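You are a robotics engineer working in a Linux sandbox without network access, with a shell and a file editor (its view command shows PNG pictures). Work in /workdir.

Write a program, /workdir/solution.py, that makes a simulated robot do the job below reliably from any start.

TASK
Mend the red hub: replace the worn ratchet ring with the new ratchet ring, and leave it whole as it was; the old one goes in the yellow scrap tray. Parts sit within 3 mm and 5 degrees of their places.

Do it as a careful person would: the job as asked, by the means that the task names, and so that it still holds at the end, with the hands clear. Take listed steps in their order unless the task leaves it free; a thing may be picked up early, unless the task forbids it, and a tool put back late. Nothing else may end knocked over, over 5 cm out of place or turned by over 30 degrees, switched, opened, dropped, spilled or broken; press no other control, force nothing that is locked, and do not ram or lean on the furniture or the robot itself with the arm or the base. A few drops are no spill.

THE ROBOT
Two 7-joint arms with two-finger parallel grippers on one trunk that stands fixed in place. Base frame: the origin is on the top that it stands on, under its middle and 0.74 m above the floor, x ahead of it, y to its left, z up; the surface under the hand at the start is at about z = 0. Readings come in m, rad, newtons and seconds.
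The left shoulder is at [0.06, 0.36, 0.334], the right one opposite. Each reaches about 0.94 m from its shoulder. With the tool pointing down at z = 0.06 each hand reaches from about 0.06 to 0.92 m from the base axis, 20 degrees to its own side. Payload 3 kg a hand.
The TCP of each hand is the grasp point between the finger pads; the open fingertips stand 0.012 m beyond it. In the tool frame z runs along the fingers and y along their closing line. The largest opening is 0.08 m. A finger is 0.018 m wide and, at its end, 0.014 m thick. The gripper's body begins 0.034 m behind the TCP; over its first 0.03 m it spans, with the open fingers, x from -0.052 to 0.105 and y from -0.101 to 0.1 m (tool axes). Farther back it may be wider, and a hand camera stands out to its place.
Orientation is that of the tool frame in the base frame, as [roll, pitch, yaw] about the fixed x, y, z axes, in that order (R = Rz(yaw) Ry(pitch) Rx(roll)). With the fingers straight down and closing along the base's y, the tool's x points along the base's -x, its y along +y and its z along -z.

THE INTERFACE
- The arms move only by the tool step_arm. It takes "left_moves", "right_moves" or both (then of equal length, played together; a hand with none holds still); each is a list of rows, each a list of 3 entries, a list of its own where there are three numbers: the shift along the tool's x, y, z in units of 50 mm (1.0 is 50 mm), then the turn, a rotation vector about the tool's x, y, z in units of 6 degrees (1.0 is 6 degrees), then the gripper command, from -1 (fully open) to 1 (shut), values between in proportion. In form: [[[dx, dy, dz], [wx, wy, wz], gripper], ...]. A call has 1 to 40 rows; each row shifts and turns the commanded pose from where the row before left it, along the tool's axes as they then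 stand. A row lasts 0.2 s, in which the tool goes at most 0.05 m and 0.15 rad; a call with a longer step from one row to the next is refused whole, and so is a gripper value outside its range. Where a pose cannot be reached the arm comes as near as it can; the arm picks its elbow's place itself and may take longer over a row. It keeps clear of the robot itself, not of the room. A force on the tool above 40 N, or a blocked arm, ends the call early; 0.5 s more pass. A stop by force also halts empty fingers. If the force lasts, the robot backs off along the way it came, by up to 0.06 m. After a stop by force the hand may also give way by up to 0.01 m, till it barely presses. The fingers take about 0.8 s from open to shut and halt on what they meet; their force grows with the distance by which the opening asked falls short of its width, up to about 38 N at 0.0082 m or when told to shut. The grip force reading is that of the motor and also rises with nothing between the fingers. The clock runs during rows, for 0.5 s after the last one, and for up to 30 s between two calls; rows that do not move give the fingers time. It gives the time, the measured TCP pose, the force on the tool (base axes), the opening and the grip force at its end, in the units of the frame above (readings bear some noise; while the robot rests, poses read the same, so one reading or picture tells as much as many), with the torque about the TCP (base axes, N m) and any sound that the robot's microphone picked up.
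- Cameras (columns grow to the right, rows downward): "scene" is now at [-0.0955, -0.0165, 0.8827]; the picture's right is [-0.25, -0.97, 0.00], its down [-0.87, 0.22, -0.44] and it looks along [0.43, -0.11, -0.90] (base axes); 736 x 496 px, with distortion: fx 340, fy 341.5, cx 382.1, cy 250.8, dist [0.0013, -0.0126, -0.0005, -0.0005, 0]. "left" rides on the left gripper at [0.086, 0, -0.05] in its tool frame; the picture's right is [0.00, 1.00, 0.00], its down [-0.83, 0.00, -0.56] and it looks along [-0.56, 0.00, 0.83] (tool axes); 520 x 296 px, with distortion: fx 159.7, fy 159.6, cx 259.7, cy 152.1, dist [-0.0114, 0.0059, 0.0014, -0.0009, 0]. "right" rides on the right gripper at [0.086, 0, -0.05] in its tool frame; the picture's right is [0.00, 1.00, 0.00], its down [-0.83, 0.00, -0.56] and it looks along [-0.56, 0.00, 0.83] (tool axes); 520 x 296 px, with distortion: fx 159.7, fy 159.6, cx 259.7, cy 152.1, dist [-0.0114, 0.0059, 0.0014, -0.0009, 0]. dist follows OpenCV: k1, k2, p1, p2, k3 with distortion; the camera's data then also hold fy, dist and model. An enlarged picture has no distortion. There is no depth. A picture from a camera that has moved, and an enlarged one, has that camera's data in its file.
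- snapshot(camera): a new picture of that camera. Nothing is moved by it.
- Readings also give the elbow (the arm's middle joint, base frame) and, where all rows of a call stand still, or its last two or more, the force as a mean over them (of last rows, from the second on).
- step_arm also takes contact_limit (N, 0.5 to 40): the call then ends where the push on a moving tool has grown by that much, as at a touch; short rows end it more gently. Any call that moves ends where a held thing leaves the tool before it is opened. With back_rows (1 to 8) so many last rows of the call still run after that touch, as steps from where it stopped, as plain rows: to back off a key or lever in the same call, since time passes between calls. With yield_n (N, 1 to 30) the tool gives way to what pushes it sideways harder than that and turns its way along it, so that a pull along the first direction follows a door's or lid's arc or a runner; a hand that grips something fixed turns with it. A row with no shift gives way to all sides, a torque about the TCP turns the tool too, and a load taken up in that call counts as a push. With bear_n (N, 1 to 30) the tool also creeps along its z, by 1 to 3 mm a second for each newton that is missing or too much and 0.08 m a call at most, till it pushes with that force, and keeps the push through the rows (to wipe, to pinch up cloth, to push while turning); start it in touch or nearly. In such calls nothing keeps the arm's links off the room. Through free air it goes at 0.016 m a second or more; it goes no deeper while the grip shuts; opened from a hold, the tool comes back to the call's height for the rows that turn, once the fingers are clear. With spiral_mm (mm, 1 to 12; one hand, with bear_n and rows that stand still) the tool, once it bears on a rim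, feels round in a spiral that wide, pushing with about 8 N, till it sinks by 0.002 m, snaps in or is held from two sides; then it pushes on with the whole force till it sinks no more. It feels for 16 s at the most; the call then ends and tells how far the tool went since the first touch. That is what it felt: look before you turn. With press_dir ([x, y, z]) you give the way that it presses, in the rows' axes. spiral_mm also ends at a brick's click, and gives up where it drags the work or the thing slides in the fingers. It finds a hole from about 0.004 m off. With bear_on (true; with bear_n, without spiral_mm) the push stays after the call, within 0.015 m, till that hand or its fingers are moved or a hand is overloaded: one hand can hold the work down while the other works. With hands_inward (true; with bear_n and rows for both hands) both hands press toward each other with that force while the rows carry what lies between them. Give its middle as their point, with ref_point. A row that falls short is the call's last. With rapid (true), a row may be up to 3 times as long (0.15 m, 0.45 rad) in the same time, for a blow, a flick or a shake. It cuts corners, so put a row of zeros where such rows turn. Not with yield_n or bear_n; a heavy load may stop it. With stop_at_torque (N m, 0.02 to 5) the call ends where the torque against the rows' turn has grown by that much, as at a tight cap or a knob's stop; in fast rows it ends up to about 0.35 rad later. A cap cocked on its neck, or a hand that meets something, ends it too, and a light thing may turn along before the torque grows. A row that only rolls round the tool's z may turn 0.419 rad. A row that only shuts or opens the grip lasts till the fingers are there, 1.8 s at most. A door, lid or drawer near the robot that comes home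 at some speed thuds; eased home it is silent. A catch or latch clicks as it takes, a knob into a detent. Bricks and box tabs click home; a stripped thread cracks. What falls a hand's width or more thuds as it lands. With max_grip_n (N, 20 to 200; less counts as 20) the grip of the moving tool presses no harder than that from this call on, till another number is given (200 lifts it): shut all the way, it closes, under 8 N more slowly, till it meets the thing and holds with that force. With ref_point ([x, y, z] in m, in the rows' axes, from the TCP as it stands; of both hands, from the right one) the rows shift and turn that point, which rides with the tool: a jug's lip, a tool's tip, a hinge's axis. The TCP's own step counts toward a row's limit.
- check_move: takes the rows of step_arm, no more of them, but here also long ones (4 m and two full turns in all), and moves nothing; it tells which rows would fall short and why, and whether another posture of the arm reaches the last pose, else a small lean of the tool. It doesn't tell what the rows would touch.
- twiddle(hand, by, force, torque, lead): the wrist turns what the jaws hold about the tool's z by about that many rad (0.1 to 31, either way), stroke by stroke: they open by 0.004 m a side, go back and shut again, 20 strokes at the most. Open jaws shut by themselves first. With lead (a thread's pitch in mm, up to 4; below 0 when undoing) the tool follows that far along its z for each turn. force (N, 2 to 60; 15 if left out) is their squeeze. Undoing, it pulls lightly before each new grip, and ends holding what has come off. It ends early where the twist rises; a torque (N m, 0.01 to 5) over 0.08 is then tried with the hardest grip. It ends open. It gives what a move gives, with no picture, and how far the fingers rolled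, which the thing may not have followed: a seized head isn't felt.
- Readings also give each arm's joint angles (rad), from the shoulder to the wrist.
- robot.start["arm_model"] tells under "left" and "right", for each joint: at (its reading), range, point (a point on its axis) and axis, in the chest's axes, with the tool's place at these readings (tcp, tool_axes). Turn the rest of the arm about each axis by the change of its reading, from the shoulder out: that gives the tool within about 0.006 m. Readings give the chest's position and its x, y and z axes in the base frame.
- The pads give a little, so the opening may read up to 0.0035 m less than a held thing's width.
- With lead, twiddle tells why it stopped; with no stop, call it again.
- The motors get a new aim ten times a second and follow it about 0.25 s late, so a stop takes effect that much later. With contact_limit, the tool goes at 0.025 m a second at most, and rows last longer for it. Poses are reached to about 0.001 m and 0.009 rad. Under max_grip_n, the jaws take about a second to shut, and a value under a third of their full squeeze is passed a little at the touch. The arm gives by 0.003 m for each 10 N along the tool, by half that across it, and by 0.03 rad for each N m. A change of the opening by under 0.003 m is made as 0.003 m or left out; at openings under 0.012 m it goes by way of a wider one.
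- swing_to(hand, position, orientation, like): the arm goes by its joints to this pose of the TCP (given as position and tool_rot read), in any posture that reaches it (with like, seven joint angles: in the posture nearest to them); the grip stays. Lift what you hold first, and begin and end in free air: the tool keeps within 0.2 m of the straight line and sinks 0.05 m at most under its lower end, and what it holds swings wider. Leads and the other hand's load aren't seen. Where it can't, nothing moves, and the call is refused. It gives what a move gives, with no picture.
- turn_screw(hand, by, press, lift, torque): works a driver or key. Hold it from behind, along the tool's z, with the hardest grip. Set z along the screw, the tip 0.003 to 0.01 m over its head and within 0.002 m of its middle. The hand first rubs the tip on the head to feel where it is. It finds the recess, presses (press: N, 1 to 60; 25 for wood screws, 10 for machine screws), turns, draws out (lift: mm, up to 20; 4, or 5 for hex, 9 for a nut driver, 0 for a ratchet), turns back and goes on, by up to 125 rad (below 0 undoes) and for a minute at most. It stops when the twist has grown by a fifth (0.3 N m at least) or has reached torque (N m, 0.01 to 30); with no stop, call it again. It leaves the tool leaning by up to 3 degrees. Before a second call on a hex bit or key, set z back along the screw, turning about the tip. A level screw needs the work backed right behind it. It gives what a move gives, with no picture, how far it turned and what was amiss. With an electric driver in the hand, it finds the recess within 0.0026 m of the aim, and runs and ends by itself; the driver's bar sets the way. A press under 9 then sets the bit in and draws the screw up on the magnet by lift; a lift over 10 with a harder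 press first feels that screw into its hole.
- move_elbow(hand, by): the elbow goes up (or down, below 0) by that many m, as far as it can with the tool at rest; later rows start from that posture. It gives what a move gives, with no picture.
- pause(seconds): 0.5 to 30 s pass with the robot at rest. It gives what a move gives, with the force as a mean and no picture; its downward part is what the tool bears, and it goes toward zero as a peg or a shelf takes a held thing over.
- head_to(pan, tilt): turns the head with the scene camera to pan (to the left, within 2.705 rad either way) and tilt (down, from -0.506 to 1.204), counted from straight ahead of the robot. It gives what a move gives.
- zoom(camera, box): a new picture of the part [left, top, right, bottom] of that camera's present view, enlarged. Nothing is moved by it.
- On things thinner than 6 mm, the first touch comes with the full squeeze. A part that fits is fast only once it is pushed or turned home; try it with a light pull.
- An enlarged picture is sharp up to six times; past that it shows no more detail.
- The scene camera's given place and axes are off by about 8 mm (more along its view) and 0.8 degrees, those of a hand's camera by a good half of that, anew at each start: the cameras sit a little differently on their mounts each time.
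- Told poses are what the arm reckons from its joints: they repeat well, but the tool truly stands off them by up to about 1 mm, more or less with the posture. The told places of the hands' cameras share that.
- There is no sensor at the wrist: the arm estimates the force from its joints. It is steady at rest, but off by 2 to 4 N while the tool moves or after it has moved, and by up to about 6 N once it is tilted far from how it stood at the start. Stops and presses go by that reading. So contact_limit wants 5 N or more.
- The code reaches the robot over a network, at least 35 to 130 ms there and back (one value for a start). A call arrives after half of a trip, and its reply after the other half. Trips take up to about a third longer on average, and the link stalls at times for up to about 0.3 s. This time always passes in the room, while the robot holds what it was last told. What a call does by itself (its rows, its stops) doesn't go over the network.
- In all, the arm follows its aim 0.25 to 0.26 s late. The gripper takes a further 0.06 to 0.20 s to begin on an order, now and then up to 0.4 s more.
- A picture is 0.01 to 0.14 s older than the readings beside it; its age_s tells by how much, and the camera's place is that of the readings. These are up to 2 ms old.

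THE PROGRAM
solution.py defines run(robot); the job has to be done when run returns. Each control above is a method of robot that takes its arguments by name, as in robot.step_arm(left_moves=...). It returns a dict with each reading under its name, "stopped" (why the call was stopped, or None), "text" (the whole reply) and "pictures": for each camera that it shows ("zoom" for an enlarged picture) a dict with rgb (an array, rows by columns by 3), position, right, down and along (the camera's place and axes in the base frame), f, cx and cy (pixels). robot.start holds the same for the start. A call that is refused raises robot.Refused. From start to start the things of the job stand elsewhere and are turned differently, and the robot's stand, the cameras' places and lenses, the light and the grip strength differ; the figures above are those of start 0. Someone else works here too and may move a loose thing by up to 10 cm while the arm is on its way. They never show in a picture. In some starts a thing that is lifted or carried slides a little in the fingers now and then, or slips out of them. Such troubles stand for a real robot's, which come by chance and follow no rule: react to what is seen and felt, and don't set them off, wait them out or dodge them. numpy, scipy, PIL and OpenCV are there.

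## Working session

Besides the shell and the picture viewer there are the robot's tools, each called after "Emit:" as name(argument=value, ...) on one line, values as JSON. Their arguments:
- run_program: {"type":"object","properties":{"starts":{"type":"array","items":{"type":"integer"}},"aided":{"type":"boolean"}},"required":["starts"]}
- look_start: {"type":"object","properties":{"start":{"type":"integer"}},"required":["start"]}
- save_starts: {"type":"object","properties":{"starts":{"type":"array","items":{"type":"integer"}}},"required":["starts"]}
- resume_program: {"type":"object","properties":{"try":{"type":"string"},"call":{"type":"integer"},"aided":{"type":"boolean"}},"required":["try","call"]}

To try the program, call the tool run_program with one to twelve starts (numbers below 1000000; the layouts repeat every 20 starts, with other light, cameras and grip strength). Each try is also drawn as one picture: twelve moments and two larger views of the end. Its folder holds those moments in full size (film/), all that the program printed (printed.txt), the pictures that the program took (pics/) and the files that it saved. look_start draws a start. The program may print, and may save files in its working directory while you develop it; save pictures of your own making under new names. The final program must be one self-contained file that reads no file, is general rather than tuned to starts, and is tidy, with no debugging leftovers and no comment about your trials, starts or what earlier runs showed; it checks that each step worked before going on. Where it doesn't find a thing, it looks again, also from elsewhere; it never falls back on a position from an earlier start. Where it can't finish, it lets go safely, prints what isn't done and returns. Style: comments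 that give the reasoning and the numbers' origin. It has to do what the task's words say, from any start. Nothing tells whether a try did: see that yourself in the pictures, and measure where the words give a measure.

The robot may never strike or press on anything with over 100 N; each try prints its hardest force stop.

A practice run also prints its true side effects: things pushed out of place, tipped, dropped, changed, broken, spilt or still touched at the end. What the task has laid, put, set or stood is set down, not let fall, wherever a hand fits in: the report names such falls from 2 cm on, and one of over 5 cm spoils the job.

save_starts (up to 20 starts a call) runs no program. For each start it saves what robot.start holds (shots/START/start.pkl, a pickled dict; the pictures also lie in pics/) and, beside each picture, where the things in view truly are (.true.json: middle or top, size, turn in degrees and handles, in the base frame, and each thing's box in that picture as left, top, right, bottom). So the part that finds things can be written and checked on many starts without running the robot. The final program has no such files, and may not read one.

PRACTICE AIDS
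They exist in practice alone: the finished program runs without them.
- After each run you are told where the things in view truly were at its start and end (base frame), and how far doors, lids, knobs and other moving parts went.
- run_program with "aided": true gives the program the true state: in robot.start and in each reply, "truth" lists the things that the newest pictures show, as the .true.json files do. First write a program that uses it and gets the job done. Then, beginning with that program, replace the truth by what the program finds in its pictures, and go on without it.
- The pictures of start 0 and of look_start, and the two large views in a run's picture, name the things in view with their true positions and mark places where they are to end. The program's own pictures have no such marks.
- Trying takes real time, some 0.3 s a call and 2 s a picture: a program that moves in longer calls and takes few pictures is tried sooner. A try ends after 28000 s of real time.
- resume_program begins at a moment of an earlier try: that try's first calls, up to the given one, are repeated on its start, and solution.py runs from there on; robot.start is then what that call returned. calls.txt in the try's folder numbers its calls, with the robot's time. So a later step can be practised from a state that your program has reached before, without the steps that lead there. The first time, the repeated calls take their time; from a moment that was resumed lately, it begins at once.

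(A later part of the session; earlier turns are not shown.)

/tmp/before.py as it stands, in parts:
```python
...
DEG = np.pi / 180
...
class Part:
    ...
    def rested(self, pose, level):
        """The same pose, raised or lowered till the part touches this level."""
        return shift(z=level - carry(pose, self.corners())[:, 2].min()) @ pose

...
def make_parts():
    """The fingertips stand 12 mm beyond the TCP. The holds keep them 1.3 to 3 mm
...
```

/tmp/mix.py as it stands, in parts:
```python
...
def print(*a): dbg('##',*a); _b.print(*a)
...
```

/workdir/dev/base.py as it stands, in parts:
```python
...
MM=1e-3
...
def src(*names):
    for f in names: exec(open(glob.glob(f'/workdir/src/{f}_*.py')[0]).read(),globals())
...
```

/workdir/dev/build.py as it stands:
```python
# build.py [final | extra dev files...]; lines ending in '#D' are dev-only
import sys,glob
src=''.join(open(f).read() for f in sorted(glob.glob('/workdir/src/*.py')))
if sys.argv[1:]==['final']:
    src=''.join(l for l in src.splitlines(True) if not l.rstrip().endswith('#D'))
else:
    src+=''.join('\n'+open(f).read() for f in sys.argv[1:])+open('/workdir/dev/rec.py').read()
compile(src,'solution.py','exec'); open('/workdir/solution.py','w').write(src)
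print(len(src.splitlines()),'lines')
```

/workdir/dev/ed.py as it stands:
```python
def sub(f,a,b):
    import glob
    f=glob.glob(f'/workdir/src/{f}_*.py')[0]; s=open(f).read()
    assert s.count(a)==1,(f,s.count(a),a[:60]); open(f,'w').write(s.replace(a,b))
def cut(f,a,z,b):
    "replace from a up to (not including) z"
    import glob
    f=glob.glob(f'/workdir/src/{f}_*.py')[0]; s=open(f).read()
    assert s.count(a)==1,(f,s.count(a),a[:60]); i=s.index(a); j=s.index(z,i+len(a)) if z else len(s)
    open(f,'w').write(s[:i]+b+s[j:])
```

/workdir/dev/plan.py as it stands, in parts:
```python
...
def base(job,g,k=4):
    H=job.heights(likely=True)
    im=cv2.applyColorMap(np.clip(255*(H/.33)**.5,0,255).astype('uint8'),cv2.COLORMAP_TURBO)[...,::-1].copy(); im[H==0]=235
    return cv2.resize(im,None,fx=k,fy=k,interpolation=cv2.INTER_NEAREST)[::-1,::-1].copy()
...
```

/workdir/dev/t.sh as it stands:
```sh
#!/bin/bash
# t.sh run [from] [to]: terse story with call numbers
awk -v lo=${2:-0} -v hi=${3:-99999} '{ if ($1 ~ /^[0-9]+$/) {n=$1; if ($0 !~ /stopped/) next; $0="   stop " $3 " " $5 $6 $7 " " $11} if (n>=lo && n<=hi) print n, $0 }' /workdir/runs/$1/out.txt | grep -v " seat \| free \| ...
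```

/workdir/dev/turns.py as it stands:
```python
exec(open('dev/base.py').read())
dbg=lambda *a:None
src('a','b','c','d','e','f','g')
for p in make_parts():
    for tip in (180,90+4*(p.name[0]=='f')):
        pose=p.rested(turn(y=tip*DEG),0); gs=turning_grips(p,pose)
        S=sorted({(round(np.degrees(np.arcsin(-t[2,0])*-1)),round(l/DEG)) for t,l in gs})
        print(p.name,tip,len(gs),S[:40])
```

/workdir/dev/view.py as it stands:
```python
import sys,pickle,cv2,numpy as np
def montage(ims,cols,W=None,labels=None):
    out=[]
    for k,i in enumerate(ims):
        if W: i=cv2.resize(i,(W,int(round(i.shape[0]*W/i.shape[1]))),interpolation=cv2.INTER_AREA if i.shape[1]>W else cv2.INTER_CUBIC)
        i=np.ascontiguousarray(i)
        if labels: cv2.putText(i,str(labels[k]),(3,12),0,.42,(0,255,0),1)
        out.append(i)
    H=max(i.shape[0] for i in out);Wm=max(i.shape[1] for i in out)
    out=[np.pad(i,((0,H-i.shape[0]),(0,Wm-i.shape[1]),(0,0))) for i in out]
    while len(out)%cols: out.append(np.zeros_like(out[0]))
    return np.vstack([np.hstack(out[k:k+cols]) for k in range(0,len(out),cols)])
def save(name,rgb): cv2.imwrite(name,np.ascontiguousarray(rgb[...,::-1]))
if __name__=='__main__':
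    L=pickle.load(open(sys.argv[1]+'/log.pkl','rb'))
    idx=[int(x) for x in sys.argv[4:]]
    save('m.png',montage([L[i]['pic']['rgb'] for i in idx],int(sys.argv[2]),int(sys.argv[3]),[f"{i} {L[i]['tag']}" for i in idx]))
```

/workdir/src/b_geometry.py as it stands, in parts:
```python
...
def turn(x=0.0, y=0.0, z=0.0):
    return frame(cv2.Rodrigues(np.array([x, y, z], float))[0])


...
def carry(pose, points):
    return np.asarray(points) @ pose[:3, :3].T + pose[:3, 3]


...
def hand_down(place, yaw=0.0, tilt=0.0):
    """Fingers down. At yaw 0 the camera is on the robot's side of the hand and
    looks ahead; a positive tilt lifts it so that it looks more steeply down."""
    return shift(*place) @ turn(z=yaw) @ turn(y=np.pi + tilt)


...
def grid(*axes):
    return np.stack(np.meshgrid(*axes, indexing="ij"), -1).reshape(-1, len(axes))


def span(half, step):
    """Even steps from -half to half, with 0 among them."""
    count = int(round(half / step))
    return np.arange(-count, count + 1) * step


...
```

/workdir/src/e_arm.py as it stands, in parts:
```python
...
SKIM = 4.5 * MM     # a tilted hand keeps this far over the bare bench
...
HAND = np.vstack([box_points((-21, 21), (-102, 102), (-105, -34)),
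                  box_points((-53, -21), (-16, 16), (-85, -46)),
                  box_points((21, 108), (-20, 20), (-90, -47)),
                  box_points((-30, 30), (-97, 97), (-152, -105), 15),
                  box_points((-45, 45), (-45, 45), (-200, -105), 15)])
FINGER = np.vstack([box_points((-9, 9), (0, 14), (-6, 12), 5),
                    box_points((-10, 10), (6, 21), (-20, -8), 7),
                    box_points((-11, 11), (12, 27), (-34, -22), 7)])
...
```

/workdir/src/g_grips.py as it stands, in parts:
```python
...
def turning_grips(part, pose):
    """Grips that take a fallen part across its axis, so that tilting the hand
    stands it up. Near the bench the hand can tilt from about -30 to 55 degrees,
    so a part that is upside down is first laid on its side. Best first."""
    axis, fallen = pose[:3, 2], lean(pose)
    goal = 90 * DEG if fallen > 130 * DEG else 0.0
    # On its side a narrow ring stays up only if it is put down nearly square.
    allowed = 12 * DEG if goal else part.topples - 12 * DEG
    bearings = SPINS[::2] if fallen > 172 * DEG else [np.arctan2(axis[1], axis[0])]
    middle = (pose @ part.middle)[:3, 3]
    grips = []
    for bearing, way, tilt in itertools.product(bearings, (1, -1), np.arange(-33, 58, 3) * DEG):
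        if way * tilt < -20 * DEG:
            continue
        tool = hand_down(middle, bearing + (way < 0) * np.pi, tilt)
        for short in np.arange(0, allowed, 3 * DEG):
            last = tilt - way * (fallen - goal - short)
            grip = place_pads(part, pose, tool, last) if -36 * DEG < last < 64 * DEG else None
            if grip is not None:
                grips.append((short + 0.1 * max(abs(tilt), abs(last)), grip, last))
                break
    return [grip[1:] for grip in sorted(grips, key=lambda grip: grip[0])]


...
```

```bash
cd /workdir && cat src/e_arm.py | sed -n 1,80p; cat dev/base.py; for r in 172 173 174 179 180; do echo == $r; ls runs/035_start$r; dev/t.sh 035_start$r | head -30; done
```

```text
# ---------------------------------------------------------------- the arms

OPEN = 0.08         # the largest opening
TIPS = 12 * MM      # from the TCP to the fingertips
PALM = 34 * MM      # from the TCP back to the gripper's body
HOVER = 45 * MM     # the last of the way down is made slowly, by feel
SKIM = 4.5 * MM     # a tilted hand keeps this far over the bare bench
TOUCH = 6           # N; the force estimate wanders by up to 4 N while the tool moves
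# How far a hand's camera may sit off its told pose: half of the head's 8 mm and 0.8 degrees.
MOUNT_SPREAD = [4 * MM, 4 * MM, 8 * MM, 0.4 * DEG, 0.4 * DEG, 0.4 * DEG]


def box_points(xs, ys, zs, step=10):
    """Points on the faces of a box that is given in mm."""
    axes = [np.linspace(a, b, int(np.ceil((b - a) / step)) + 1) for a, b in (xs, ys, zs)]
    points = grid(*axes)
    return points[((points == points.min(0)) | (points == points.max(0))).any(1)] * MM


# The gripper in its tool frame: body, a stub, the camera on its bar, the last link.
HAND = np.vstack([box_points((-21, 21), (-102, 102), (-105, -34)),
                  box_points((-53, -21), (-16, 16), (-85, -46)),
                  box_points((21, 108), (-20, 20), (-90, -47)),
                  box_points((-30, 30), (-97, 97), (-152, -105), 15),
                  box_points((-45, 45), (-45, 45), (-200, -105), 15)])
FINGER = np.vstack([box_points((-9, 9), (0, 14), (-6, 12), 5),
                    box_points((-10, 10), (6, 21), (-20, -8), 7),
                    box_points((-11, 11), (12, 27), (-34, -22), 7)])
# The lower half of a unit ball, for the round housings of wrist and forearm.
BALL = np.vstack([ring_of(np.sin(a), -np.cos(a), 20) for a in np.radians([20, 45, 68, 90])])


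def finger_points(opening):
    finger = FINGER + [0, opening / 2, 0]
    return np.vstack([finger, finger * [1, -1, 1]])


def pad_edges(opening):
    """Three straight edges of each pad, as the hand's camera sees them (mm): its
    tip, its far back corner, and the line where black rubber meets grey finger."""
    points, tangents = [], []
    for a, b, count in (((9.26, 2, 9.44), (9.26, 9, 9.44), 12),
                        ((-9.26, 1.5, -5.06), (-9.26, 5, -5.06), 8),
                        ((9.26, 9.36, -3), (9.26, 9.36, 9), 16)):
        for side in ([1, 1, 1], [1, -1, 1]):
            line = (np.linspace(a, b, count) * MM + [0, opening / 2, 0]) * side
            points.append(line)
            tangents.append([(line[-1] - line[0]) / norm(line[-1] - line[0])] * count)
    return np.vstack(points), np.vstack(tangents)


def camera_pose(picture):
    axes = np.transpose([picture[name] for name in ("right", "down", "along")])
    return frame(Rotation.from_matrix(axes).as_matrix(), picture["position"])


class Arm:
    """One arm with its gripper and its camera."""

    def __init__(self, robot, side, readings):
        self.robot, self.side, self.readings = robot, side, readings
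        self.heard = ""         # all sounds so far, in their order
        self.grip = -1.0
        model = robot.start["arm_model"][side]
        chest = frame(np.transpose(readings["chest axes"]), readings["chest position"])
        self.rest, self.limits = np.array(model["at"]), np.array(model["range"])
        self.pivots = carry(chest, model["point"])
        self.axes = np.array(model["axis"]) @ chest[:3, :3].T
        self.axes /= norm(self.axes, axis=1, keepdims=True)
        tool_axes = Rotation.from_matrix(np.transpose(model["tool_axes"])).as_matrix()
        self.rest_tool = chest @ frame(tool_axes, model["tcp"])
        self.shoulder = self.pivots[0]
        # High over the bench there is room to turn the hand. The arm parks over the open
        # floor behind, which turns its shoulder's bulge away from the work. On the way
        # there it is drawn in, for partitions stand at the bench's ends, 1 m to the side.
        self.home = np.array([0.33, self.shoulder[1] / 3, 0.42])
        outward = np.sign(self.shoulder[1])
        self.aside, self.behind = (
import pickle,sys,glob,functools,itertools
sys.path.insert(0,'/workdir/dev')
import cv2, numpy as np
from numpy.linalg import inv,norm
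from scipy.spatial.transform import Rotation
from view import montage,save
np.set_printoptions(precision=2,suppress=True,linewidth=170)
MM=1e-3
for f in ('b_geometry','c_edges'): exec(open(f'/workdir/src/{f}.py').read())
def campose(p): 
    R=np.array([p['right'],p['down'],p['along']]).T
    return frame(Rotation.from_matrix(R).as_matrix(),p['position'])
def load(run):
    L=pickle.load(open(f'/workdir/runs/{run}/log.pkl','rb'))
    for e in L:
        e['tool']=frame(e['R'],e['p']); e['view']=View(e['pic'],campose(e['pic']),e['tool'])
    return L
def draw(view,terms,k=2,gamma=.6,crop=None,col=(0,255,0)):
    im=cv2.resize((255*(view.rgb/255.)**gamma).astype('uint8'),None,fx=k,fy=k,interpolation=cv2.INTER_CUBIC)
    allp=[]
    for pose,P in terms:
        px=(view.pixels(carry(pose,P))+.5)*k-.5; allp.append(px)
        for u,v in px:
            if 0<=u<im.shape[1]-1 and 0<=v<im.shape[0]-1: im[int(v):int(v)+2,int(u):int(u)+2]=col
    if crop:
        allp=np.vstack(allp);c=(allp.min(0)+allp.max(0))/2;w,h=crop
        l=int(np.clip(c[0]-w/2,0,max(0,im.shape[1]-w)));t=int(np.clip(c[1]-h/2,0,max(0,im.shape[0]-h)))
        im=im[t:t+h,l:l+w]
    return im
RUNS=['007_start%d'%s for s in (1,2,3,5,8,10,11,17)]
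def unit(v): return np.array(v,float)/norm(v)
def nominal(L):
    e=L[0]; m=inv(e['tool'])@e['view'].camera; return m
def line(a,b,n):
    a,b=np.array(a,float),np.array(b,float); return np.linspace(a,b,n)*MM,np.tile(unit(b-a),(n,1))
def circle(r,z,n=60,c=(0,0),a0=0,a1=2*np.pi):
    a=np.linspace(a0,a1,n,endpoint=False); return np.c_[c[0]+r*np.cos(a),c[1]+r*np.sin(a),z+0*a]*MM,np.c_[-np.sin(a),np.cos(a),0*a]
def cat(ls): return np.vstack([l[0] for l in ls]),np.vstack([l[1] for l in ls])
def padedges(op,g):
    h=op*500; za,zb,yc,yc2,xa=g; out=[]
    for s in(-1,1):
        out+=[line((xa,s*(h+2),za),(xa,s*(h+9),za),12),line((-8.75,s*(h+1.5),zb),(-8.75,s*(h+6),zb),8),line((8.75,s*(h+yc2),-4),(8.75,s*(h+yc),9),16)]
    return cat(out)
NAMES=dict(cap='axle end cap',body='black freehub body',spring='ratchet spring',worn='worn ratchet ring',new='new ratchet ring')
def loadcal():
    C=pickle.load(open('/workdir/dev/cal.pkl','rb'));D={}
    for r in RUNS:
        D[r]=load(r)
        for e in D[r]: e['view'].camera=e['tool']@C[r][0]; e['hub']=C[r][1]; e['run']=r; e['mount']=C[r][0]
    return [e for r in RUNS for e in D[r]]
def src(*names):
    for f in names: exec(open(glob.glob(f'/workdir/src/{f}_*.py')[0]).read(),globals())
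def rlog(run): return pickle.load(open(f'/workdir/runs/{run}/log.pkl','rb'))
def zooms(run): return {i:o['pictures']['zoom'] for i,(n,k,o) in enumerate(rlog(run)) if n=='zoom'}
class Replay:
    class Refused(Exception): pass
    class End(BaseException): pass
    def __init__(s,run,stop=None): s.log=rlog(run); s.start=s.log[0][2]; s.i=0; s.stop=stop or len(s.log)-1
    def __getattr__(s,n):
        def f(**k):
            if s.i>=s.stop: raise s.End('end')
            s.i+=1; m,_,out=s.log[s.i]
            if m!=n: raise s.End(f'diverged at {s.i}: {m} vs {n}')
            if isinstance(out,str): raise s.Refused(out)
            return out
        return f
def collect(run,stop=None,code=None,patch=None):
    "replay a run with its own code; every call of shows is recorded"
    g={'dbg':lambda *a:None,'print':lambda *a:None}
    s=open(code or f'/workdir/runs/{run}/solution.py').read().split('# ---- dev only')[0]; exec(s,g)
    rec=[]; old=g['shows']; r=Replay(run,stop); job=g['Job'](r)
    def shows(part,pose,agreement,views,*a,**k):
        ok=old(part,pose,agreement,views,*a,**k)
        rec.append(dict(run=run,i=r.i,name=part.name,pose=pose,ag=agreement,ok=ok,by=sys._getframe(1).f_code.co_name,hub=job.bench.hub.copy(),pred=part.in_hand,
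            views=[(dict(rgb=v.rgb,f=v.focal,cx=v.middle[0],cy=v.middle[1]),v.camera,v.tool,v.grey) for v in views]))
        return ok
    g['shows']=shows
    L=open(f'/workdir/runs/{run}/out.txt').read().split('\n'); drops={int(L[i-1].split()[0]) for i,l in enumerate(L) if l.startswith('## DROP')}
    sw=g['Arm'].swing
    def swing(a,j):
        ok=sw(a,j)
        if r.i in drops:
            a.step([[[0,0,0],[0,0,0],a.grip]]*2); a.open_to(0); raise g['Trouble']('slipped')
        return ok
    g['Arm'].swing=swing
    if patch: patch(g,job,r)
    try: job.mend()
    except (Replay.End,g['Stuck']) as e: print('replay ends at',r.i,e)
    for e in rec: e['axle']=job.bench.hub
    return rec,job,g
def mk(t):
    v=View(t[0],t[1],t[2]); v.grey=t[3]; return v
== 172
calls.txt
film
film.png
log.pkl
out.txt
pics
printed.txt
prof.pkl
solution.py
93 teeth 0.000 0.799
93 ## WRONG identify new ring [-0.2 -0.2 -0.7] lean 180 true [0.352, -0.008, 0.005] 0
93 grip new ring left [0.351 -0.008 0.013] [0. 0.]
100 teeth 0.000 -0.758
100 ## WRONG check new ring [-0.1 -0.4 -0.7] lean 180 true [0.352, -0.008, 0.005] 0
106 ## the job has stopped: 'NoneType' object is not subscriptable
106 Traceback (most recent call last):
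106 File "solution.py", line 1991, in reported
106 yield
106 File "solution.py", line 2000, in run
106 job.mend()
106 ~~~~~~~~^^
106 File "solution.py", line 2074, in _mend
106 _F[0]=False; place=p.pose[:2,3]
106 ~~~~~~^^^^^^
106 TypeError: 'NoneType' object is not subscriptable
106 
106 ## Not done: the worn ring has to go in the tray.
106 ## Not done: the new ring has to go on the hub.
106 ## Not done: the spring has to go on the hub.
106 ## Not done: the body has to go on the hub.
106 ## Not done: the cap has to go on the hub.
106 ## Not done: the cap has to be pressed home.
106 down new ring left [0.268 0.008 0.013] [0. 0.]
120 stop l [0.267,0.010,0.013] 0.029
124 teeth 0.001 -0.756
132 ## cpu 114.5 calls 133
== 173
calls.txt
film
film.png
log.pkl
out.txt
pics
printed.txt
prof.pkl
solution.py
91 teeth 0.000 0.862
91 ## WRONG identify new ring [0.8 -0.1 -0.6] lean 180 true [0.21, -0.234, 0.005] 0
91 grip new ring left [0.210 -0.234 0.013] [0. 0.]
99 teeth 0.000 -0.761
99 ## WRONG check new ring [0.7 -0.3 -0.5] lean 180 true [0.21, -0.234, 0.005] 0
105 ## the job has stopped: 'NoneType' object is not subscriptable
105 Traceback (most recent call last):
105 File "solution.py", line 1991, in reported
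105 yield
105 File "solution.py", line 2000, in run
105 job.mend()
105 ~~~~~~~~^^
105 File "solution.py", line 2074, in _mend
105 _F[0]=False; place=p.pose[:2,3]
105 ~~~~~~^^^^^^
105 TypeError: 'NoneType' object is not subscriptable
105 
105 ## Not done: the worn ring has to go in the tray.
105 ## Not done: the new ring has to go on the hub.
105 ## Not done: the spring has to go on the hub.
105 ## Not done: the body has to go on the hub.
105 ## Not done: the cap has to go on the hub.
105 ## Not done: the cap has to be pressed home.
105 down new ring left [0.268 -0.092 0.013] [0. 0.]
117 stop l [0.268,-0.091,0.013] 0.029
121 teeth 0.000 -0.769
130 ## cpu 114.9 calls 131
== 174
calls.txt
film
film.png
log.pkl
out.txt
pics
printed.txt
prof.pkl
solution.py
87 teeth 0.000 0.808
87 ## WRONG identify new ring [-0.4 -0.1 -0.6] lean 180 true [0.374, -0.043, 0.005] 0
87 grip new ring left [0.373 -0.043 0.013] [0. 0.]
93 teeth 0.005 -0.762
93 ## WRONG check new ring [-0.3 0. -0.6] lean 180 true [0.374, -0.043, 0.005] 0
99 ## the job has stopped: 'NoneType' object is not subscriptable
99 Traceback (most recent call last):
99 File "solution.py", line 1991, in reported
99 yield
99 File "solution.py", line 2000, in run
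99 job.mend()
99 ~~~~~~~~^^
99 File "solution.py", line 2074, in _mend
99 _F[0]=False; place=p.pose[:2,3]
99 ~~~~~~^^^^^^
99 TypeError: 'NoneType' object is not subscriptable
99 
99 ## Not done: the worn ring has to go in the tray.
99 ## Not done: the new ring has to go on the hub.
99 ## Not done: the spring has to go on the hub.
99 ## Not done: the body has to go on the hub.
99 ## Not done: the cap has to go on the hub.
99 ## Not done: the cap has to be pressed home.
99 down new ring left [0.351 0.007 0.012] [0. 0.]
114 teeth 0.002 -0.754
122 ## cpu 112.2 calls 123
== 179
calls.txt
film
film.png
log.pkl
out.txt
pics
printed.txt
prof.pkl
solution.py
92 teeth 0.000 0.818
92 ## WRONG identify new ring [-0.7 -0. -0.4] lean 180 true [0.264, 0.143, 0.005] 0
92 grip new ring left [0.262 0.144 0.015] [15. 15.]
103 teeth 0.001 -0.88
103 ## WRONG check new ring [-0.4 0.1 -0.4] lean 180 true [0.264, 0.143, 0.005] 0
109 ## the job has stopped: 'NoneType' object is not subscriptable
109 Traceback (most recent call last):
109 File "solution.py", line 1991, in reported
109 yield
109 File "solution.py", line 2000, in run
109 job.mend()
109 ~~~~~~~~^^
109 File "solution.py", line 2074, in _mend
109 _F[0]=False; place=p.pose[:2,3]
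109 ~~~~~~^^^^^^
109 TypeError: 'NoneType' object is not subscriptable
109 
109 ## Not done: the worn ring has to go in the tray.
109 ## Not done: the new ring has to go on the hub.
109 ## Not done: the spring has to go on the hub.
109 ## Not done: the body has to go on the hub.
109 ## Not done: the cap has to go on the hub.
109 ## Not done: the cap has to be pressed home.
109 down new ring left [0.359 0.068 0.015] [15. 0.]
121 stop l [0.357,0.068,0.015] 0.029
125 teeth 0.001 -0.883
133 ## cpu 72.26 calls 134
== 180
calls.txt
film
film.png
log.pkl
out.txt
pics
printed.txt
prof.pkl
solution.py
90 teeth 0.000 0.823
90 ## WRONG identify new ring [-0.3 1.1 -0.3] lean 180 true [0.217, -0.186, 0.005] 0
90 grip new ring left [0.216 -0.184 0.013] [0. 0.]
97 teeth 0.001 -0.793
97 ## WRONG check new ring [0.1 0.9 -0.3] lean 180 true [0.217, -0.186, 0.005] 0
103 ## the job has stopped: 'NoneType' object is not subscriptable
103 Traceback (most recent call last):
103 File "solution.py", line 1991, in reported
103 yield
103 File "solution.py", line 2000, in run
103 job.mend()
103 ~~~~~~~~^^
103 File "solution.py", line 2074, in _mend
103 _F[0]=False; place=p.pose[:2,3]
103 ~~~~~~^^^^^^
103 TypeError: 'NoneType' object is not subscriptable
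103 
103 ## Not done: the worn ring has to go in the tray.
103 ## Not done: the new ring has to go on the hub.
103 ## Not done: the spring has to go on the hub.
103 ## Not done: the body has to go on the hub.
103 ## Not done: the cap has to go on the hub.
103 ## Not done: the cap has to be pressed home.
103 down new ring left [0.287 -0.035 0.013] [0. 0.]
115 stop l [0.287,-0.035,0.013] 0.029
119 teeth 0.001 -0.793
127 ## cpu 107.4 calls 128
```

```bash
cd /workdir && cat > dev/turns2.py <<'E'
exec(open('dev/base.py').read())
dbg=lambda *a:None
src('a','b','c','d','e','f','g')
def heldof(part,pose,tool,last):
    in_hand, corners = inv(tool) @ pose, part.corners()
    slides = grid(span(16 * MM, MM), [0], span(20 * MM, MM))
    fits = np.ones(len(slides), bool)
    for up in (tool[2, :3], hand_down((0, 0, 0), 0, last)[2, :3]):
        ground = (carry(in_hand, corners) @ up).min()
        lowest = min((FINGER @ up).min() - 1 * MM, (HAND @ up).min() - SKIM)
        fits &= slides @ up + lowest > ground
    wall = carry(in_hand, np.linspace(*part.wall, 30)[:, None] * [0, 0, 1]) - slides[:, None]
    held = ((abs(wall[..., 0]) < 8 * MM) & (abs(wall[..., 2] - 3 * MM) < 8 * MM)).mean(1)
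    return (held*np.ptp(part.wall)*fits).max()*1000
p=make_parts()[4]
pose=p.rested(turn(y=180*DEG),0); middle=(pose@p.middle)[:3,3]
for way in (1,-1):
  print('way',way,'  short 0 3 6 9 12 15 20 30')
  for tilt in range(-36,64,3):
    tool=hand_down(middle,(way<0)*np.pi,tilt*DEG)
    row=[heldof(p,pose,tool,(tilt-way*(90-s))*DEG) for s in (0,3,6,9,12,15,20,30)]
    if max(row)>0: print(tilt,' '.join('%4d:%.1f'%(tilt-way*(90-s),h) for s,h in zip((0,3,6,9,12,15,20,30),row)))
pose=p.rested(turn(y=90*DEG),0); middle=(pose@p.middle)[:3,3]
for way in (1,-1):
  print('side: way',way)
  for tilt in range(-36,64,6):
    tool=hand_down(middle,(way<0)*np.pi,tilt*DEG)
    S=(0,6,12,20,30,40,50,58)
    row=[heldof(p,pose,tool,(tilt-way*(90-s))*DEG) for s in S]
    if max(row)>0: print(tilt,' '.join('%4d:%.1f'%(tilt-way*(90-s),h) for s,h in zip(S,row)))
E
python3 dev/turns2.py; python3 dev/turns.py; grep -n "def hand_down" -A8 src/b_geometry.py
```

```text
way 1   short 0 3 6 9 12 15 20 30
24  -66:0.0  -63:0.0  -60:0.0  -57:0.0  -54:0.0  -51:0.0  -46:0.0  -36:0.3
27  -63:0.0  -60:0.0  -57:0.0  -54:0.0  -51:0.0  -48:0.0  -43:0.0  -33:3.3
30  -60:0.0  -57:0.0  -54:0.0  -51:0.0  -48:0.0  -45:0.0  -40:0.0  -30:5.7
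33  -57:0.0  -54:0.0  -51:0.0  -48:0.0  -45:0.0  -42:0.0  -37:0.0  -27:5.7
36  -54:0.0  -51:0.0  -48:0.0  -45:0.0  -42:0.0  -39:0.0  -34:0.9  -24:5.7
39  -51:0.0  -48:0.0  -45:0.0  -42:0.0  -39:0.0  -36:0.0  -31:5.7  -21:5.7
42  -48:0.0  -45:0.0  -42:0.0  -39:0.0  -36:0.0  -33:1.8  -28:5.7  -18:5.7
45  -45:0.0  -42:0.0  -39:0.0  -36:0.0  -33:1.8  -30:6.0  -25:6.0  -15:6.0
48  -42:0.0  -39:0.0  -36:0.0  -33:1.5  -30:5.7  -27:5.7  -22:5.7  -12:5.7
51  -39:0.0  -36:0.0  -33:0.0  -30:4.5  -27:4.5  -24:4.5  -19:4.5   -9:4.5
54  -36:0.0  -33:0.0  -30:0.9  -27:0.9  -24:0.9  -21:0.9  -16:0.9   -6:0.9
way -1   short 0 3 6 9 12 15 20 30
-30   60:0.0   57:0.0   54:1.2   51:3.3   48:4.5   45:4.5   40:4.5   30:4.5
-27   63:0.0   60:0.0   57:1.2   54:3.3   51:5.7   48:5.7   43:5.7   33:5.7
-24   66:0.0   63:0.0   60:0.3   57:1.2   54:3.3   51:5.7   46:5.7   36:5.7
-21   69:0.0   66:0.0   63:0.0   60:0.3   57:2.4   54:3.6   49:5.4   39:5.4
-18   72:0.0   69:0.0   66:0.0   63:0.0   60:1.5   57:2.4   52:5.4   42:5.4
-15   75:0.0   72:0.0   69:0.0   66:0.0   63:0.0   60:2.4   55:4.5   45:5.4
-12   78:0.0   75:0.0   72:0.0   69:0.0   66:0.0   63:0.0   58:3.6   48:5.4
-9   81:0.0   78:0.0   75:0.0   72:0.0   69:0.0   66:0.0   61:1.5   51:5.4
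-6   84:0.0   81:0.0   78:0.0   75:0.0   72:0.0   69:0.0   64:0.0   54:5.4
-3   87:0.0   84:0.0   81:0.0   78:0.0   75:0.0   72:0.0   67:0.0   57:5.4
0   90:0.0   87:0.0   84:0.0   81:0.0   78:0.0   75:0.0   70:0.0   60:3.6
side: way 1
0  -90:0.0  -84:0.0  -78:0.0  -70:0.0  -60:0.0  -50:0.0  -40:0.0  -32:9.0
6  -84:0.0  -78:0.0  -72:0.0  -64:0.0  -54:0.0  -44:0.0  -34:5.4  -26:9.0
12  -78:0.0  -72:0.0  -66:0.0  -58:0.0  -48:0.0  -38:0.0  -28:9.0  -20:9.0
18  -72:0.0  -66:0.0  -60:0.0  -52:0.0  -42:0.0  -32:8.7  -22:9.0  -14:9.0
24  -66:0.0  -60:0.0  -54:0.0  -46:0.0  -36:0.0  -26:9.0  -16:9.0   -8:9.0
30  -60:0.0  -54:0.0  -48:0.0  -40:0.0  -30:9.0  -20:9.0  -10:9.0   -2:9.0
36  -54:0.0  -48:0.0  -42:0.0  -34:0.0  -24:9.0  -14:9.0   -4:9.0    4:9.0
42  -48:0.0  -42:0.0  -36:0.0  -28:9.0  -18:9.0   -8:9.0    2:9.0   10:9.0
48  -42:0.0  -36:0.0  -30:6.0  -22:9.0  -12:9.0   -2:9.0    8:9.0   16:9.0
54  -36:0.0  -30:2.1  -24:5.7  -16:8.1   -6:9.0    4:9.0   14:9.0   22:9.0
60  -30:0.0  -24:0.6  -18:0.6  -10:0.6    0:0.6   10:0.6   20:0.6   28:0.6
side: way -1
-30   60:0.0   54:2.4   48:8.4   40:9.0   30:9.0   20:9.0   10:9.0    2:9.0
-24   66:0.0   60:0.0   54:3.3   46:9.0   36:9.0   26:9.0   16:9.0    8:9.0
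-18   72:0.0   66:0.0   60:0.0   52:7.5   42:9.0   32:9.0   22:9.0   14:9.0
-12   78:0.0   72:0.0   66:0.0   58:0.0   48:9.0   38:9.0   28:9.0   20:9.0
-6   84:0.0   78:0.0   72:0.0   64:0.0   54:7.5   44:9.0   34:9.0   26:9.0
0   90:0.0   84:0.0   78:0.0   70:0.0   60:0.0   50:9.0   40:9.0   32:9.0
6   96:0.0   90:0.0   84:0.0   76:0.0   66:0.0   56:6.3   46:9.0   38:9.0
12  102:0.0   96:0.0   90:0.0   82:0.0   72:0.0   62:0.0   52:9.0   44:9.0
18  108:0.0  102:0.0   96:0.0   88:0.0   78:0.0   68:0.0   58:4.5   50:9.0
24  114:0.0  108:0.0  102:0.0   94:0.0   84:0.0   74:0.0   64:0.0   56:8.7
end cap 180 48 [(-30, 54), (-27, 54), (51, -30), (54, -30)]
end cap 90 25 [(-30, 51), (-27, 51), (-24, 51), (-21, 54), (-18, 54), (-15, 54), (-12, 54), (-9, 54), (-6, 54), (-3, 54), (0, 54), (3, 54), (18, -33), (21, -33), (24, -30), (27, -30), (30, -30), (33, -30), (36, -30), (39, -30), (42, -30), (45, -30), (48, -30), (51, -27), (54, -21)]
freehub body 180 108 [(-33, 57), (-30, 60), (-27, 60), (-24, 60), (-21, 60), (48, -33), (51, -36), (54, -33), (57, -33)]
freehub body 94 19 [(-33, 61), (-30, 61), (-27, 61), (-24, 61), (-21, 61), (-18, 61), (-15, 61), (-12, 61), (-9, 61), (-6, 61), (33, -34), (36, -34), (39, -34), (42, -34), (45, -34), (48, -34), (51, -34), (54, -34), (57, -34)]
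spring 180 0 []
spring 90 37 [(-33, 24), (-30, 51), (-27, 51), (-24, 51), (-21, 51), (-18, 51), (-15, 51), (-12, 51), (-9, 51), (-6, 51), (-3, 51), (0, -33), (0, 54), (3, -30), (3, 54), (6, -30), (6, 54), (9, -30), (9, 54), (12, -30), (12, 54), (15, -30), (15, 54), (18, -30), (18, 54), (21, -30), (24, -30), (27, -30), (30, -30), (33, -30), (36, -30), (39, -30), (42, -30), (45, -27), (48, -27), (51, -27), (54, -18)]
worn ring 180 0 []
worn ring 90 38 [(-33, 42), (-30, 51), (-27, 51), (-24, 51), (-21, 51), (-18, 51), (-15, 54), (-12, 54), (-9, 54), (-6, 54), (-3, 54), (0, -33), (0, 54), (3, -33), (3, 54), (6, -33), (6, 54), (9, -33), (9, 57), (12, -33), (12, 57), (15, -33), (15, 57), (18, -33), (18, 57), (21, -33), (24, -30), (27, -30), (30, -30), (33, -30), (36, -30), (39, -30), (42, -30), (45, -30), (48, -30), (51, -30), (54, -27), (57, -21)]
new ring 180 0 []
new ring 90 38 [(-33, 42), (-30, 51), (-27, 51), (-24, 51), (-21, 51), (-18, 51), (-15, 54), (-12, 54), (-9, 54), (-6, 54), (-3, 54), (0, -33), (0, 54), (3, -33), (3, 54), (6, -33), (6, 54), (9, -33), (9, 57), (12, -33), (12, 57), (15, -33), (15, 57), (18, -33), (18, 57), (21, -33), (24, -30), (27, -30), (30, -30), (33, -30), (36, -30), (39, -30), (42, -30), (45, -30), (48, -30), (51, -30), (54, -27), (57, -21)]
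45:def hand_down(place, yaw=0.0, tilt=0.0):
46-    """Fingers down. At yaw 0 the camera is on the robot's side of the hand and
47-    looks ahead; a positive tilt lifts it so that it looks more steeply down."""
48-    return shift(*place) @ turn(z=yaw) @ turn(y=np.pi + tilt)
49-
50-
51-def lean(pose):
52-    """The angle between a pose's z axis and the vertical."""
53-    return np.arccos(np.clip(pose[2, 2], -1, 1))
```

```bash
cd /workdir && python3 - <<'E'
exec(open('dev/ed.py').read())
sub('g',"""    # On its side a narrow ring stays up only if it is put down nearly square.
    allowed = 12 * DEG if goal else part.topples - 12 * DEG
""","""    # On its side, a ring falls back if it leans by atan(4.5 / 15), or 17 degrees.
    allowed = 13 * DEG if goal else part.topples - 12 * DEG
""")
E
python3 dev/turns.py | cut -c1-200
python3 - <<'E'
s=open('/workdir/dev/flip.py').read()
s=s.replace("    _F[0]=False; place=p.pose[:2,3]\n","    if p.pose is None: return\n    _F[0]=False; place=p.pose[:2,3]\n")
open('/workdir/dev/flip.py','w').write(s)
E
python3 dev/build.py dev/drop.py dev/flip.py
```

```text
end cap 180 72 [(-30, 54), (-27, 54), (-24, 54), (48, -30), (51, -30), (54, -30)]
end cap 90 25 [(-30, 51), (-27, 51), (-24, 51), (-21, 54), (-18, 54), (-15, 54), (-12, 54), (-9, 54), (-6, 54), (-3, 54), (0, 54), (3, 54), (18, -33), (21, -33), (24, -30), (27, -30), (30, -30), (33, 
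freehub body 180 156 [(-33, 57), (-30, 60), (-27, 60), (-24, 60), (-21, 60), (-18, 60), (-15, 63), (42, -36), (45, -33), (48, -33), (51, -36), (54, -33), (57, -33)]
freehub body 94 19 [(-33, 61), (-30, 61), (-27, 61), (-24, 61), (-21, 61), (-18, 61), (-15, 61), (-12, 61), (-9, 61), (-6, 61), (33, -34), (36, -34), (39, -34), (42, -34), (45, -34), (48, -34), (51, -
spring 180 0 []
spring 90 37 [(-33, 24), (-30, 51), (-27, 51), (-24, 51), (-21, 51), (-18, 51), (-15, 51), (-12, 51), (-9, 51), (-6, 51), (-3, 51), (0, -33), (0, 54), (3, -30), (3, 54), (6, -30), (6, 54), (9, -30), (
worn ring 180 24 [(-27, 51), (48, -30)]
worn ring 90 38 [(-33, 42), (-30, 51), (-27, 51), (-24, 51), (-21, 51), (-18, 51), (-15, 54), (-12, 54), (-9, 54), (-6, 54), (-3, 54), (0, -33), (0, 54), (3, -33), (3, 54), (6, -33), (6, 54), (9, -33)
new ring 180 24 [(-27, 51), (48, -30)]
new ring 90 38 [(-33, 42), (-30, 51), (-27, 51), (-24, 51), (-21, 51), (-18, 51), (-15, 54), (-12, 54), (-9, 54), (-6, 54), (-3, 54), (0, -33), (0, 54), (3, -33), (3, 54), (6, -33), (6, 54), (9, -33),
2111 lines
```

Emit:
run_program(starts=[172,173,174,179,180], aided=true)

```text
start 172: the program ran to its end; ended at 326 s after 264 calls; force stops 0; side effects: none; picture: runs/036_start172/film.png
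truly, at the start (base frame, m): new ratchet ring middle [0.352, -0.008, 0.005], turned 110.0 degrees; black freehub body middle [0.31, -0.115, 0.14], turned -90.0 degrees; axle end cap middle [0.31, -0.115, 0.168], turned -90.0 degrees; scrap top [0.42, -0.26, 0.004], turned -90.0 degrees; hub service leaflet middle [0.587, -0.17, 0.133], turned -90.0 degrees; sprocket cluster middle [0.33, -0.506, 0.072], turned 90.0 degrees; twenty-one-tooth sprocket middle [0.332, -0.425, 0.054], turned 180.0 degrees; seventeen-tooth sprocket middle [0.331, -0.385, 0.046], turned 180.0 degrees; fifteen-tooth sprocket middle [0.33, -0.464, 0.042], turned -90.0 degrees; nineteen-tooth sprocket middle [0.332, -0.545, 0.05], turned 180.0 degrees; bike computer middle [0.49, 0.14, 0.009], turned -90.0 degrees
truly, at the end (base frame, m): new ratchet ring middle [0.319, 0.057, 0.005], turned -48.0 degrees; black freehub body middle [0.31, -0.115, 0.14], turned -90.0 degrees; axle end cap middle [0.31, -0.115, 0.168], turned -90.0 degrees; scrap top [0.42, -0.26, 0.004], turned -90.0 degrees
looking for the new ring
The hub is mended, and the worn ring lies in the scrap tray.
Not done: the worn ring has to go in the tray.
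Not done: the new ring has to go on the hub.
Not done: the spring has to go on the hub.
Not done: the freehub body has to go on the hub.
Not done: the end cap has to go on the hub.
Not done: the end cap has to be pressed home.

start 173: the program ran to its end; ended at 427 s after 302 calls; force stops 1, the hardest at 40 N; side effects: none; picture: runs/036_start173/film.png
truly, at the start (base frame, m): new ratchet ring middle [0.21, -0.234, 0.005], turned -153.0 degrees; black freehub body middle [0.31, -0.215, 0.14], turned -90.0 degrees; axle end cap middle [0.31, -0.215, 0.168], turned -90.0 degrees; scrap top [0.42, -0.36, 0.004], turned -90.0 degrees; twenty-one-tooth sprocket middle [0.332, -0.525, 0.054], turned 180.0 degrees; seventeen-tooth sprocket middle [0.331, -0.485, 0.046], turned 180.0 degrees; sprocket cluster middle [0.33, -0.606, 0.072], turned 90.0 degrees; fifteen-tooth sprocket middle [0.33, -0.564, 0.042], turned -90.0 degrees; yellow scrap tray middle [0.42, -0.36, 0.015], turned -90.0 degrees; nineteen-tooth sprocket middle [0.332, -0.645, 0.05], turned 180.0 degrees; sprocket holder middle [0.33, -0.565, 0.019], turned -90.0 degrees; hub service leaflet middle [0.613, -0.245, 0.133], turned -97.0 degrees; bike computer middle [0.49, 0.04, 0.009], turned -90.0 degrees
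truly, at the end (base frame, m): new ratchet ring middle [0.06, 0.015, 0.005], turned -17.0 degrees; black freehub body middle [0.31, -0.215, 0.14], turned -90.0 degrees; axle end cap middle [0.31, -0.215, 0.168], turned -90.0 degrees; scrap top [0.42, -0.36, 0.004], turned -90.0 degrees
looking for the new ring
the part slipped out of the fingers
looking for the new ring
the job has stopped: the arm cannot get over the hub
Not done: the worn ring has to go in the tray.
Not done: the new ring has to go on the hub.
Not done: the spring has to go on the hub.
Not done: the freehub body has to go on the hub.
Not done: the end cap has to go on the hub.
Not done: the end cap has to be pressed home.

start 174: the program ran to its end; ended at 591 s after 397 calls; force stops 0; side effects: none; picture: runs/036_start174/film.png
truly, at the start (base frame, m): new ratchet ring middle [0.374, -0.043, 0.005], turned 1.0 degrees; black freehub body middle [0.31, -0.115, 0.14], turned -90.0 degrees; axle end cap middle [0.31, -0.115, 0.168], turned -90.0 degrees; scrap top [0.42, -0.26, 0.004], turned -90.0 degrees; sprocket cluster middle [0.33, -0.506, 0.072], turned 90.0 degrees; twenty-one-tooth sprocket middle [0.332, -0.425, 0.054], turned 180.0 degrees; seventeen-tooth sprocket middle [0.331, -0.385, 0.046], turned 180.0 degrees; fifteen-tooth sprocket middle [0.33, -0.464, 0.042], turned -90.0 degrees; nineteen-tooth sprocket middle [0.332, -0.545, 0.05], turned 180.0 degrees; sprocket holder middle [0.33, -0.465, 0.019], turned -90.0 degrees; cassette leaflet middle [0.634, -0.655, 0.133], turned -90.0 degrees; yellow scrap tray middle [0.42, -0.26, 0.015], turned -90.0 degrees
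truly, at the end (base frame, m): new ratchet ring middle [0.408, -0.027, 0.005], turned 96.0 degrees; black freehub body middle [0.31, -0.115, 0.14], turned -90.0 degrees; axle end cap middle [0.31, -0.115, 0.168], turned -90.0 degrees; scrap top [0.42, -0.26, 0.004], turned -90.0 degrees
the new ring is no longer where it was
looking for the new ring
The hub is mended, and the worn ring lies in the scrap tray.
Not done: the worn ring has to go in the tray.
Not done: the new ring has to go on the hub.
Not done: the spring has to go on the hub.
Not done: the freehub body has to go on the hub.
Not done: the end cap has to go on the hub.
Not done: the end cap has to be pressed home.

start 179: the program ran to its end; ended at 481 s after 387 calls; force stops 0; side effects: none; picture: runs/036_start179/film.png
truly, at the start (base frame, m): new ratchet ring middle [0.264, 0.143, 0.005], turned -145.0 degrees; black freehub body middle [0.26, -0.015, 0.14], turned -90.0 degrees; axle end cap middle [0.26, -0.015, 0.168], turned -90.0 degrees; scrap top [0.37, -0.16, 0.004], turned -90.0 degrees; hub service leaflet middle [0.574, -0.019, 0.133], turned -90.0 degrees; bike computer middle [0.44, 0.24, 0.009], turned -90.0 degrees; short silver riser middle [0.33, 0.24, 0.005], turned -90.0 degrees; grey arm pad middle [0.34, 0.327, 0.011], turned -90.0 degrees; yellow scrap tray middle [0.37, -0.16, 0.015], turned -90.0 degrees; twenty-one-tooth sprocket middle [0.282, -0.325, 0.054], turned 180.0 degrees; seventeen-tooth sprocket middle [0.281, -0.285, 0.046], turned 180.0 degrees; sprocket cluster middle [0.28, -0.406, 0.072], turned 90.0 degrees; cassette leaflet middle [0.583, -0.555, 0.133], turned -90.0 degrees
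truly, at the end (base frame, m): new ratchet ring middle [0.147, -0.132, 0.015], turned -119.0 degrees; black freehub body middle [0.26, -0.015, 0.14], turned -90.0 degrees; axle end cap middle [0.26, -0.015, 0.168], turned -90.0 degrees; scrap top [0.37, -0.16, 0.004], turned -90.0 degrees
looking for the new ring
the new ring is no longer where it was
looking for the new ring
The hub is mended, and the worn ring lies in the scrap tray.
Not done: the worn ring has to go in the tray.
Not done: the new ring has to go on the hub.
Not done: the spring has to go on the hub.
Not done: the freehub body has to go on the hub.
Not done: the end cap has to go on the hub.
Not done: the end cap has to be pressed home.

start 180: the program ran to its end; ended at 280 s after 213 calls; force stops 0; side effects: none; picture: runs/036_start180/film.png
truly, at the start (base frame, m): new ratchet ring middle [0.217, -0.186, 0.005], turned -24.0 degrees; black freehub body middle [0.31, -0.165, 0.14], turned -90.0 degrees; axle end cap middle [0.31, -0.165, 0.168], turned -90.0 degrees; scrap top [0.42, -0.31, 0.004], turned -90.0 degrees; sprocket cluster middle [0.33, -0.556, 0.072], turned 90.0 degrees; twenty-one-tooth sprocket middle [0.332, -0.475, 0.054], turned 180.0 degrees; nineteen-tooth sprocket middle [0.332, -0.595, 0.05], turned 180.0 degrees; fifteen-tooth sprocket middle [0.33, -0.514, 0.042], turned -90.0 degrees; seventeen-tooth sprocket middle [0.331, -0.435, 0.046], turned 180.0 degrees; sprocket holder middle [0.33, -0.515, 0.019], turned -90.0 degrees; hub service leaflet middle [0.611, -0.221, 0.133], turned -85.0 degrees; cassette leaflet middle [0.634, -0.705, 0.133], turned -90.0 degrees; yellow scrap tray middle [0.42, -0.31, 0.015], turned -90.0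 degrees; bike computer middle [0.49, 0.09, 0.009], turned -90.0 degrees; short silver riser middle [0.38, 0.09, 0.005], turned -90.0 degrees
truly, at the end (base frame, m): 
the part slipped out of the fingers
looking for the new ring
The hub is mended, and the worn ring lies in the scrap tray.
Not done: the worn ring has to go in the tray.
Not done: the new ring has to go on the hub.
Not done: the spring has to go on the hub.
Not done: the freehub body has to go on the hub.
Not done: the end cap has to go on the hub.
Not done: the end cap has to be pressed home.
```

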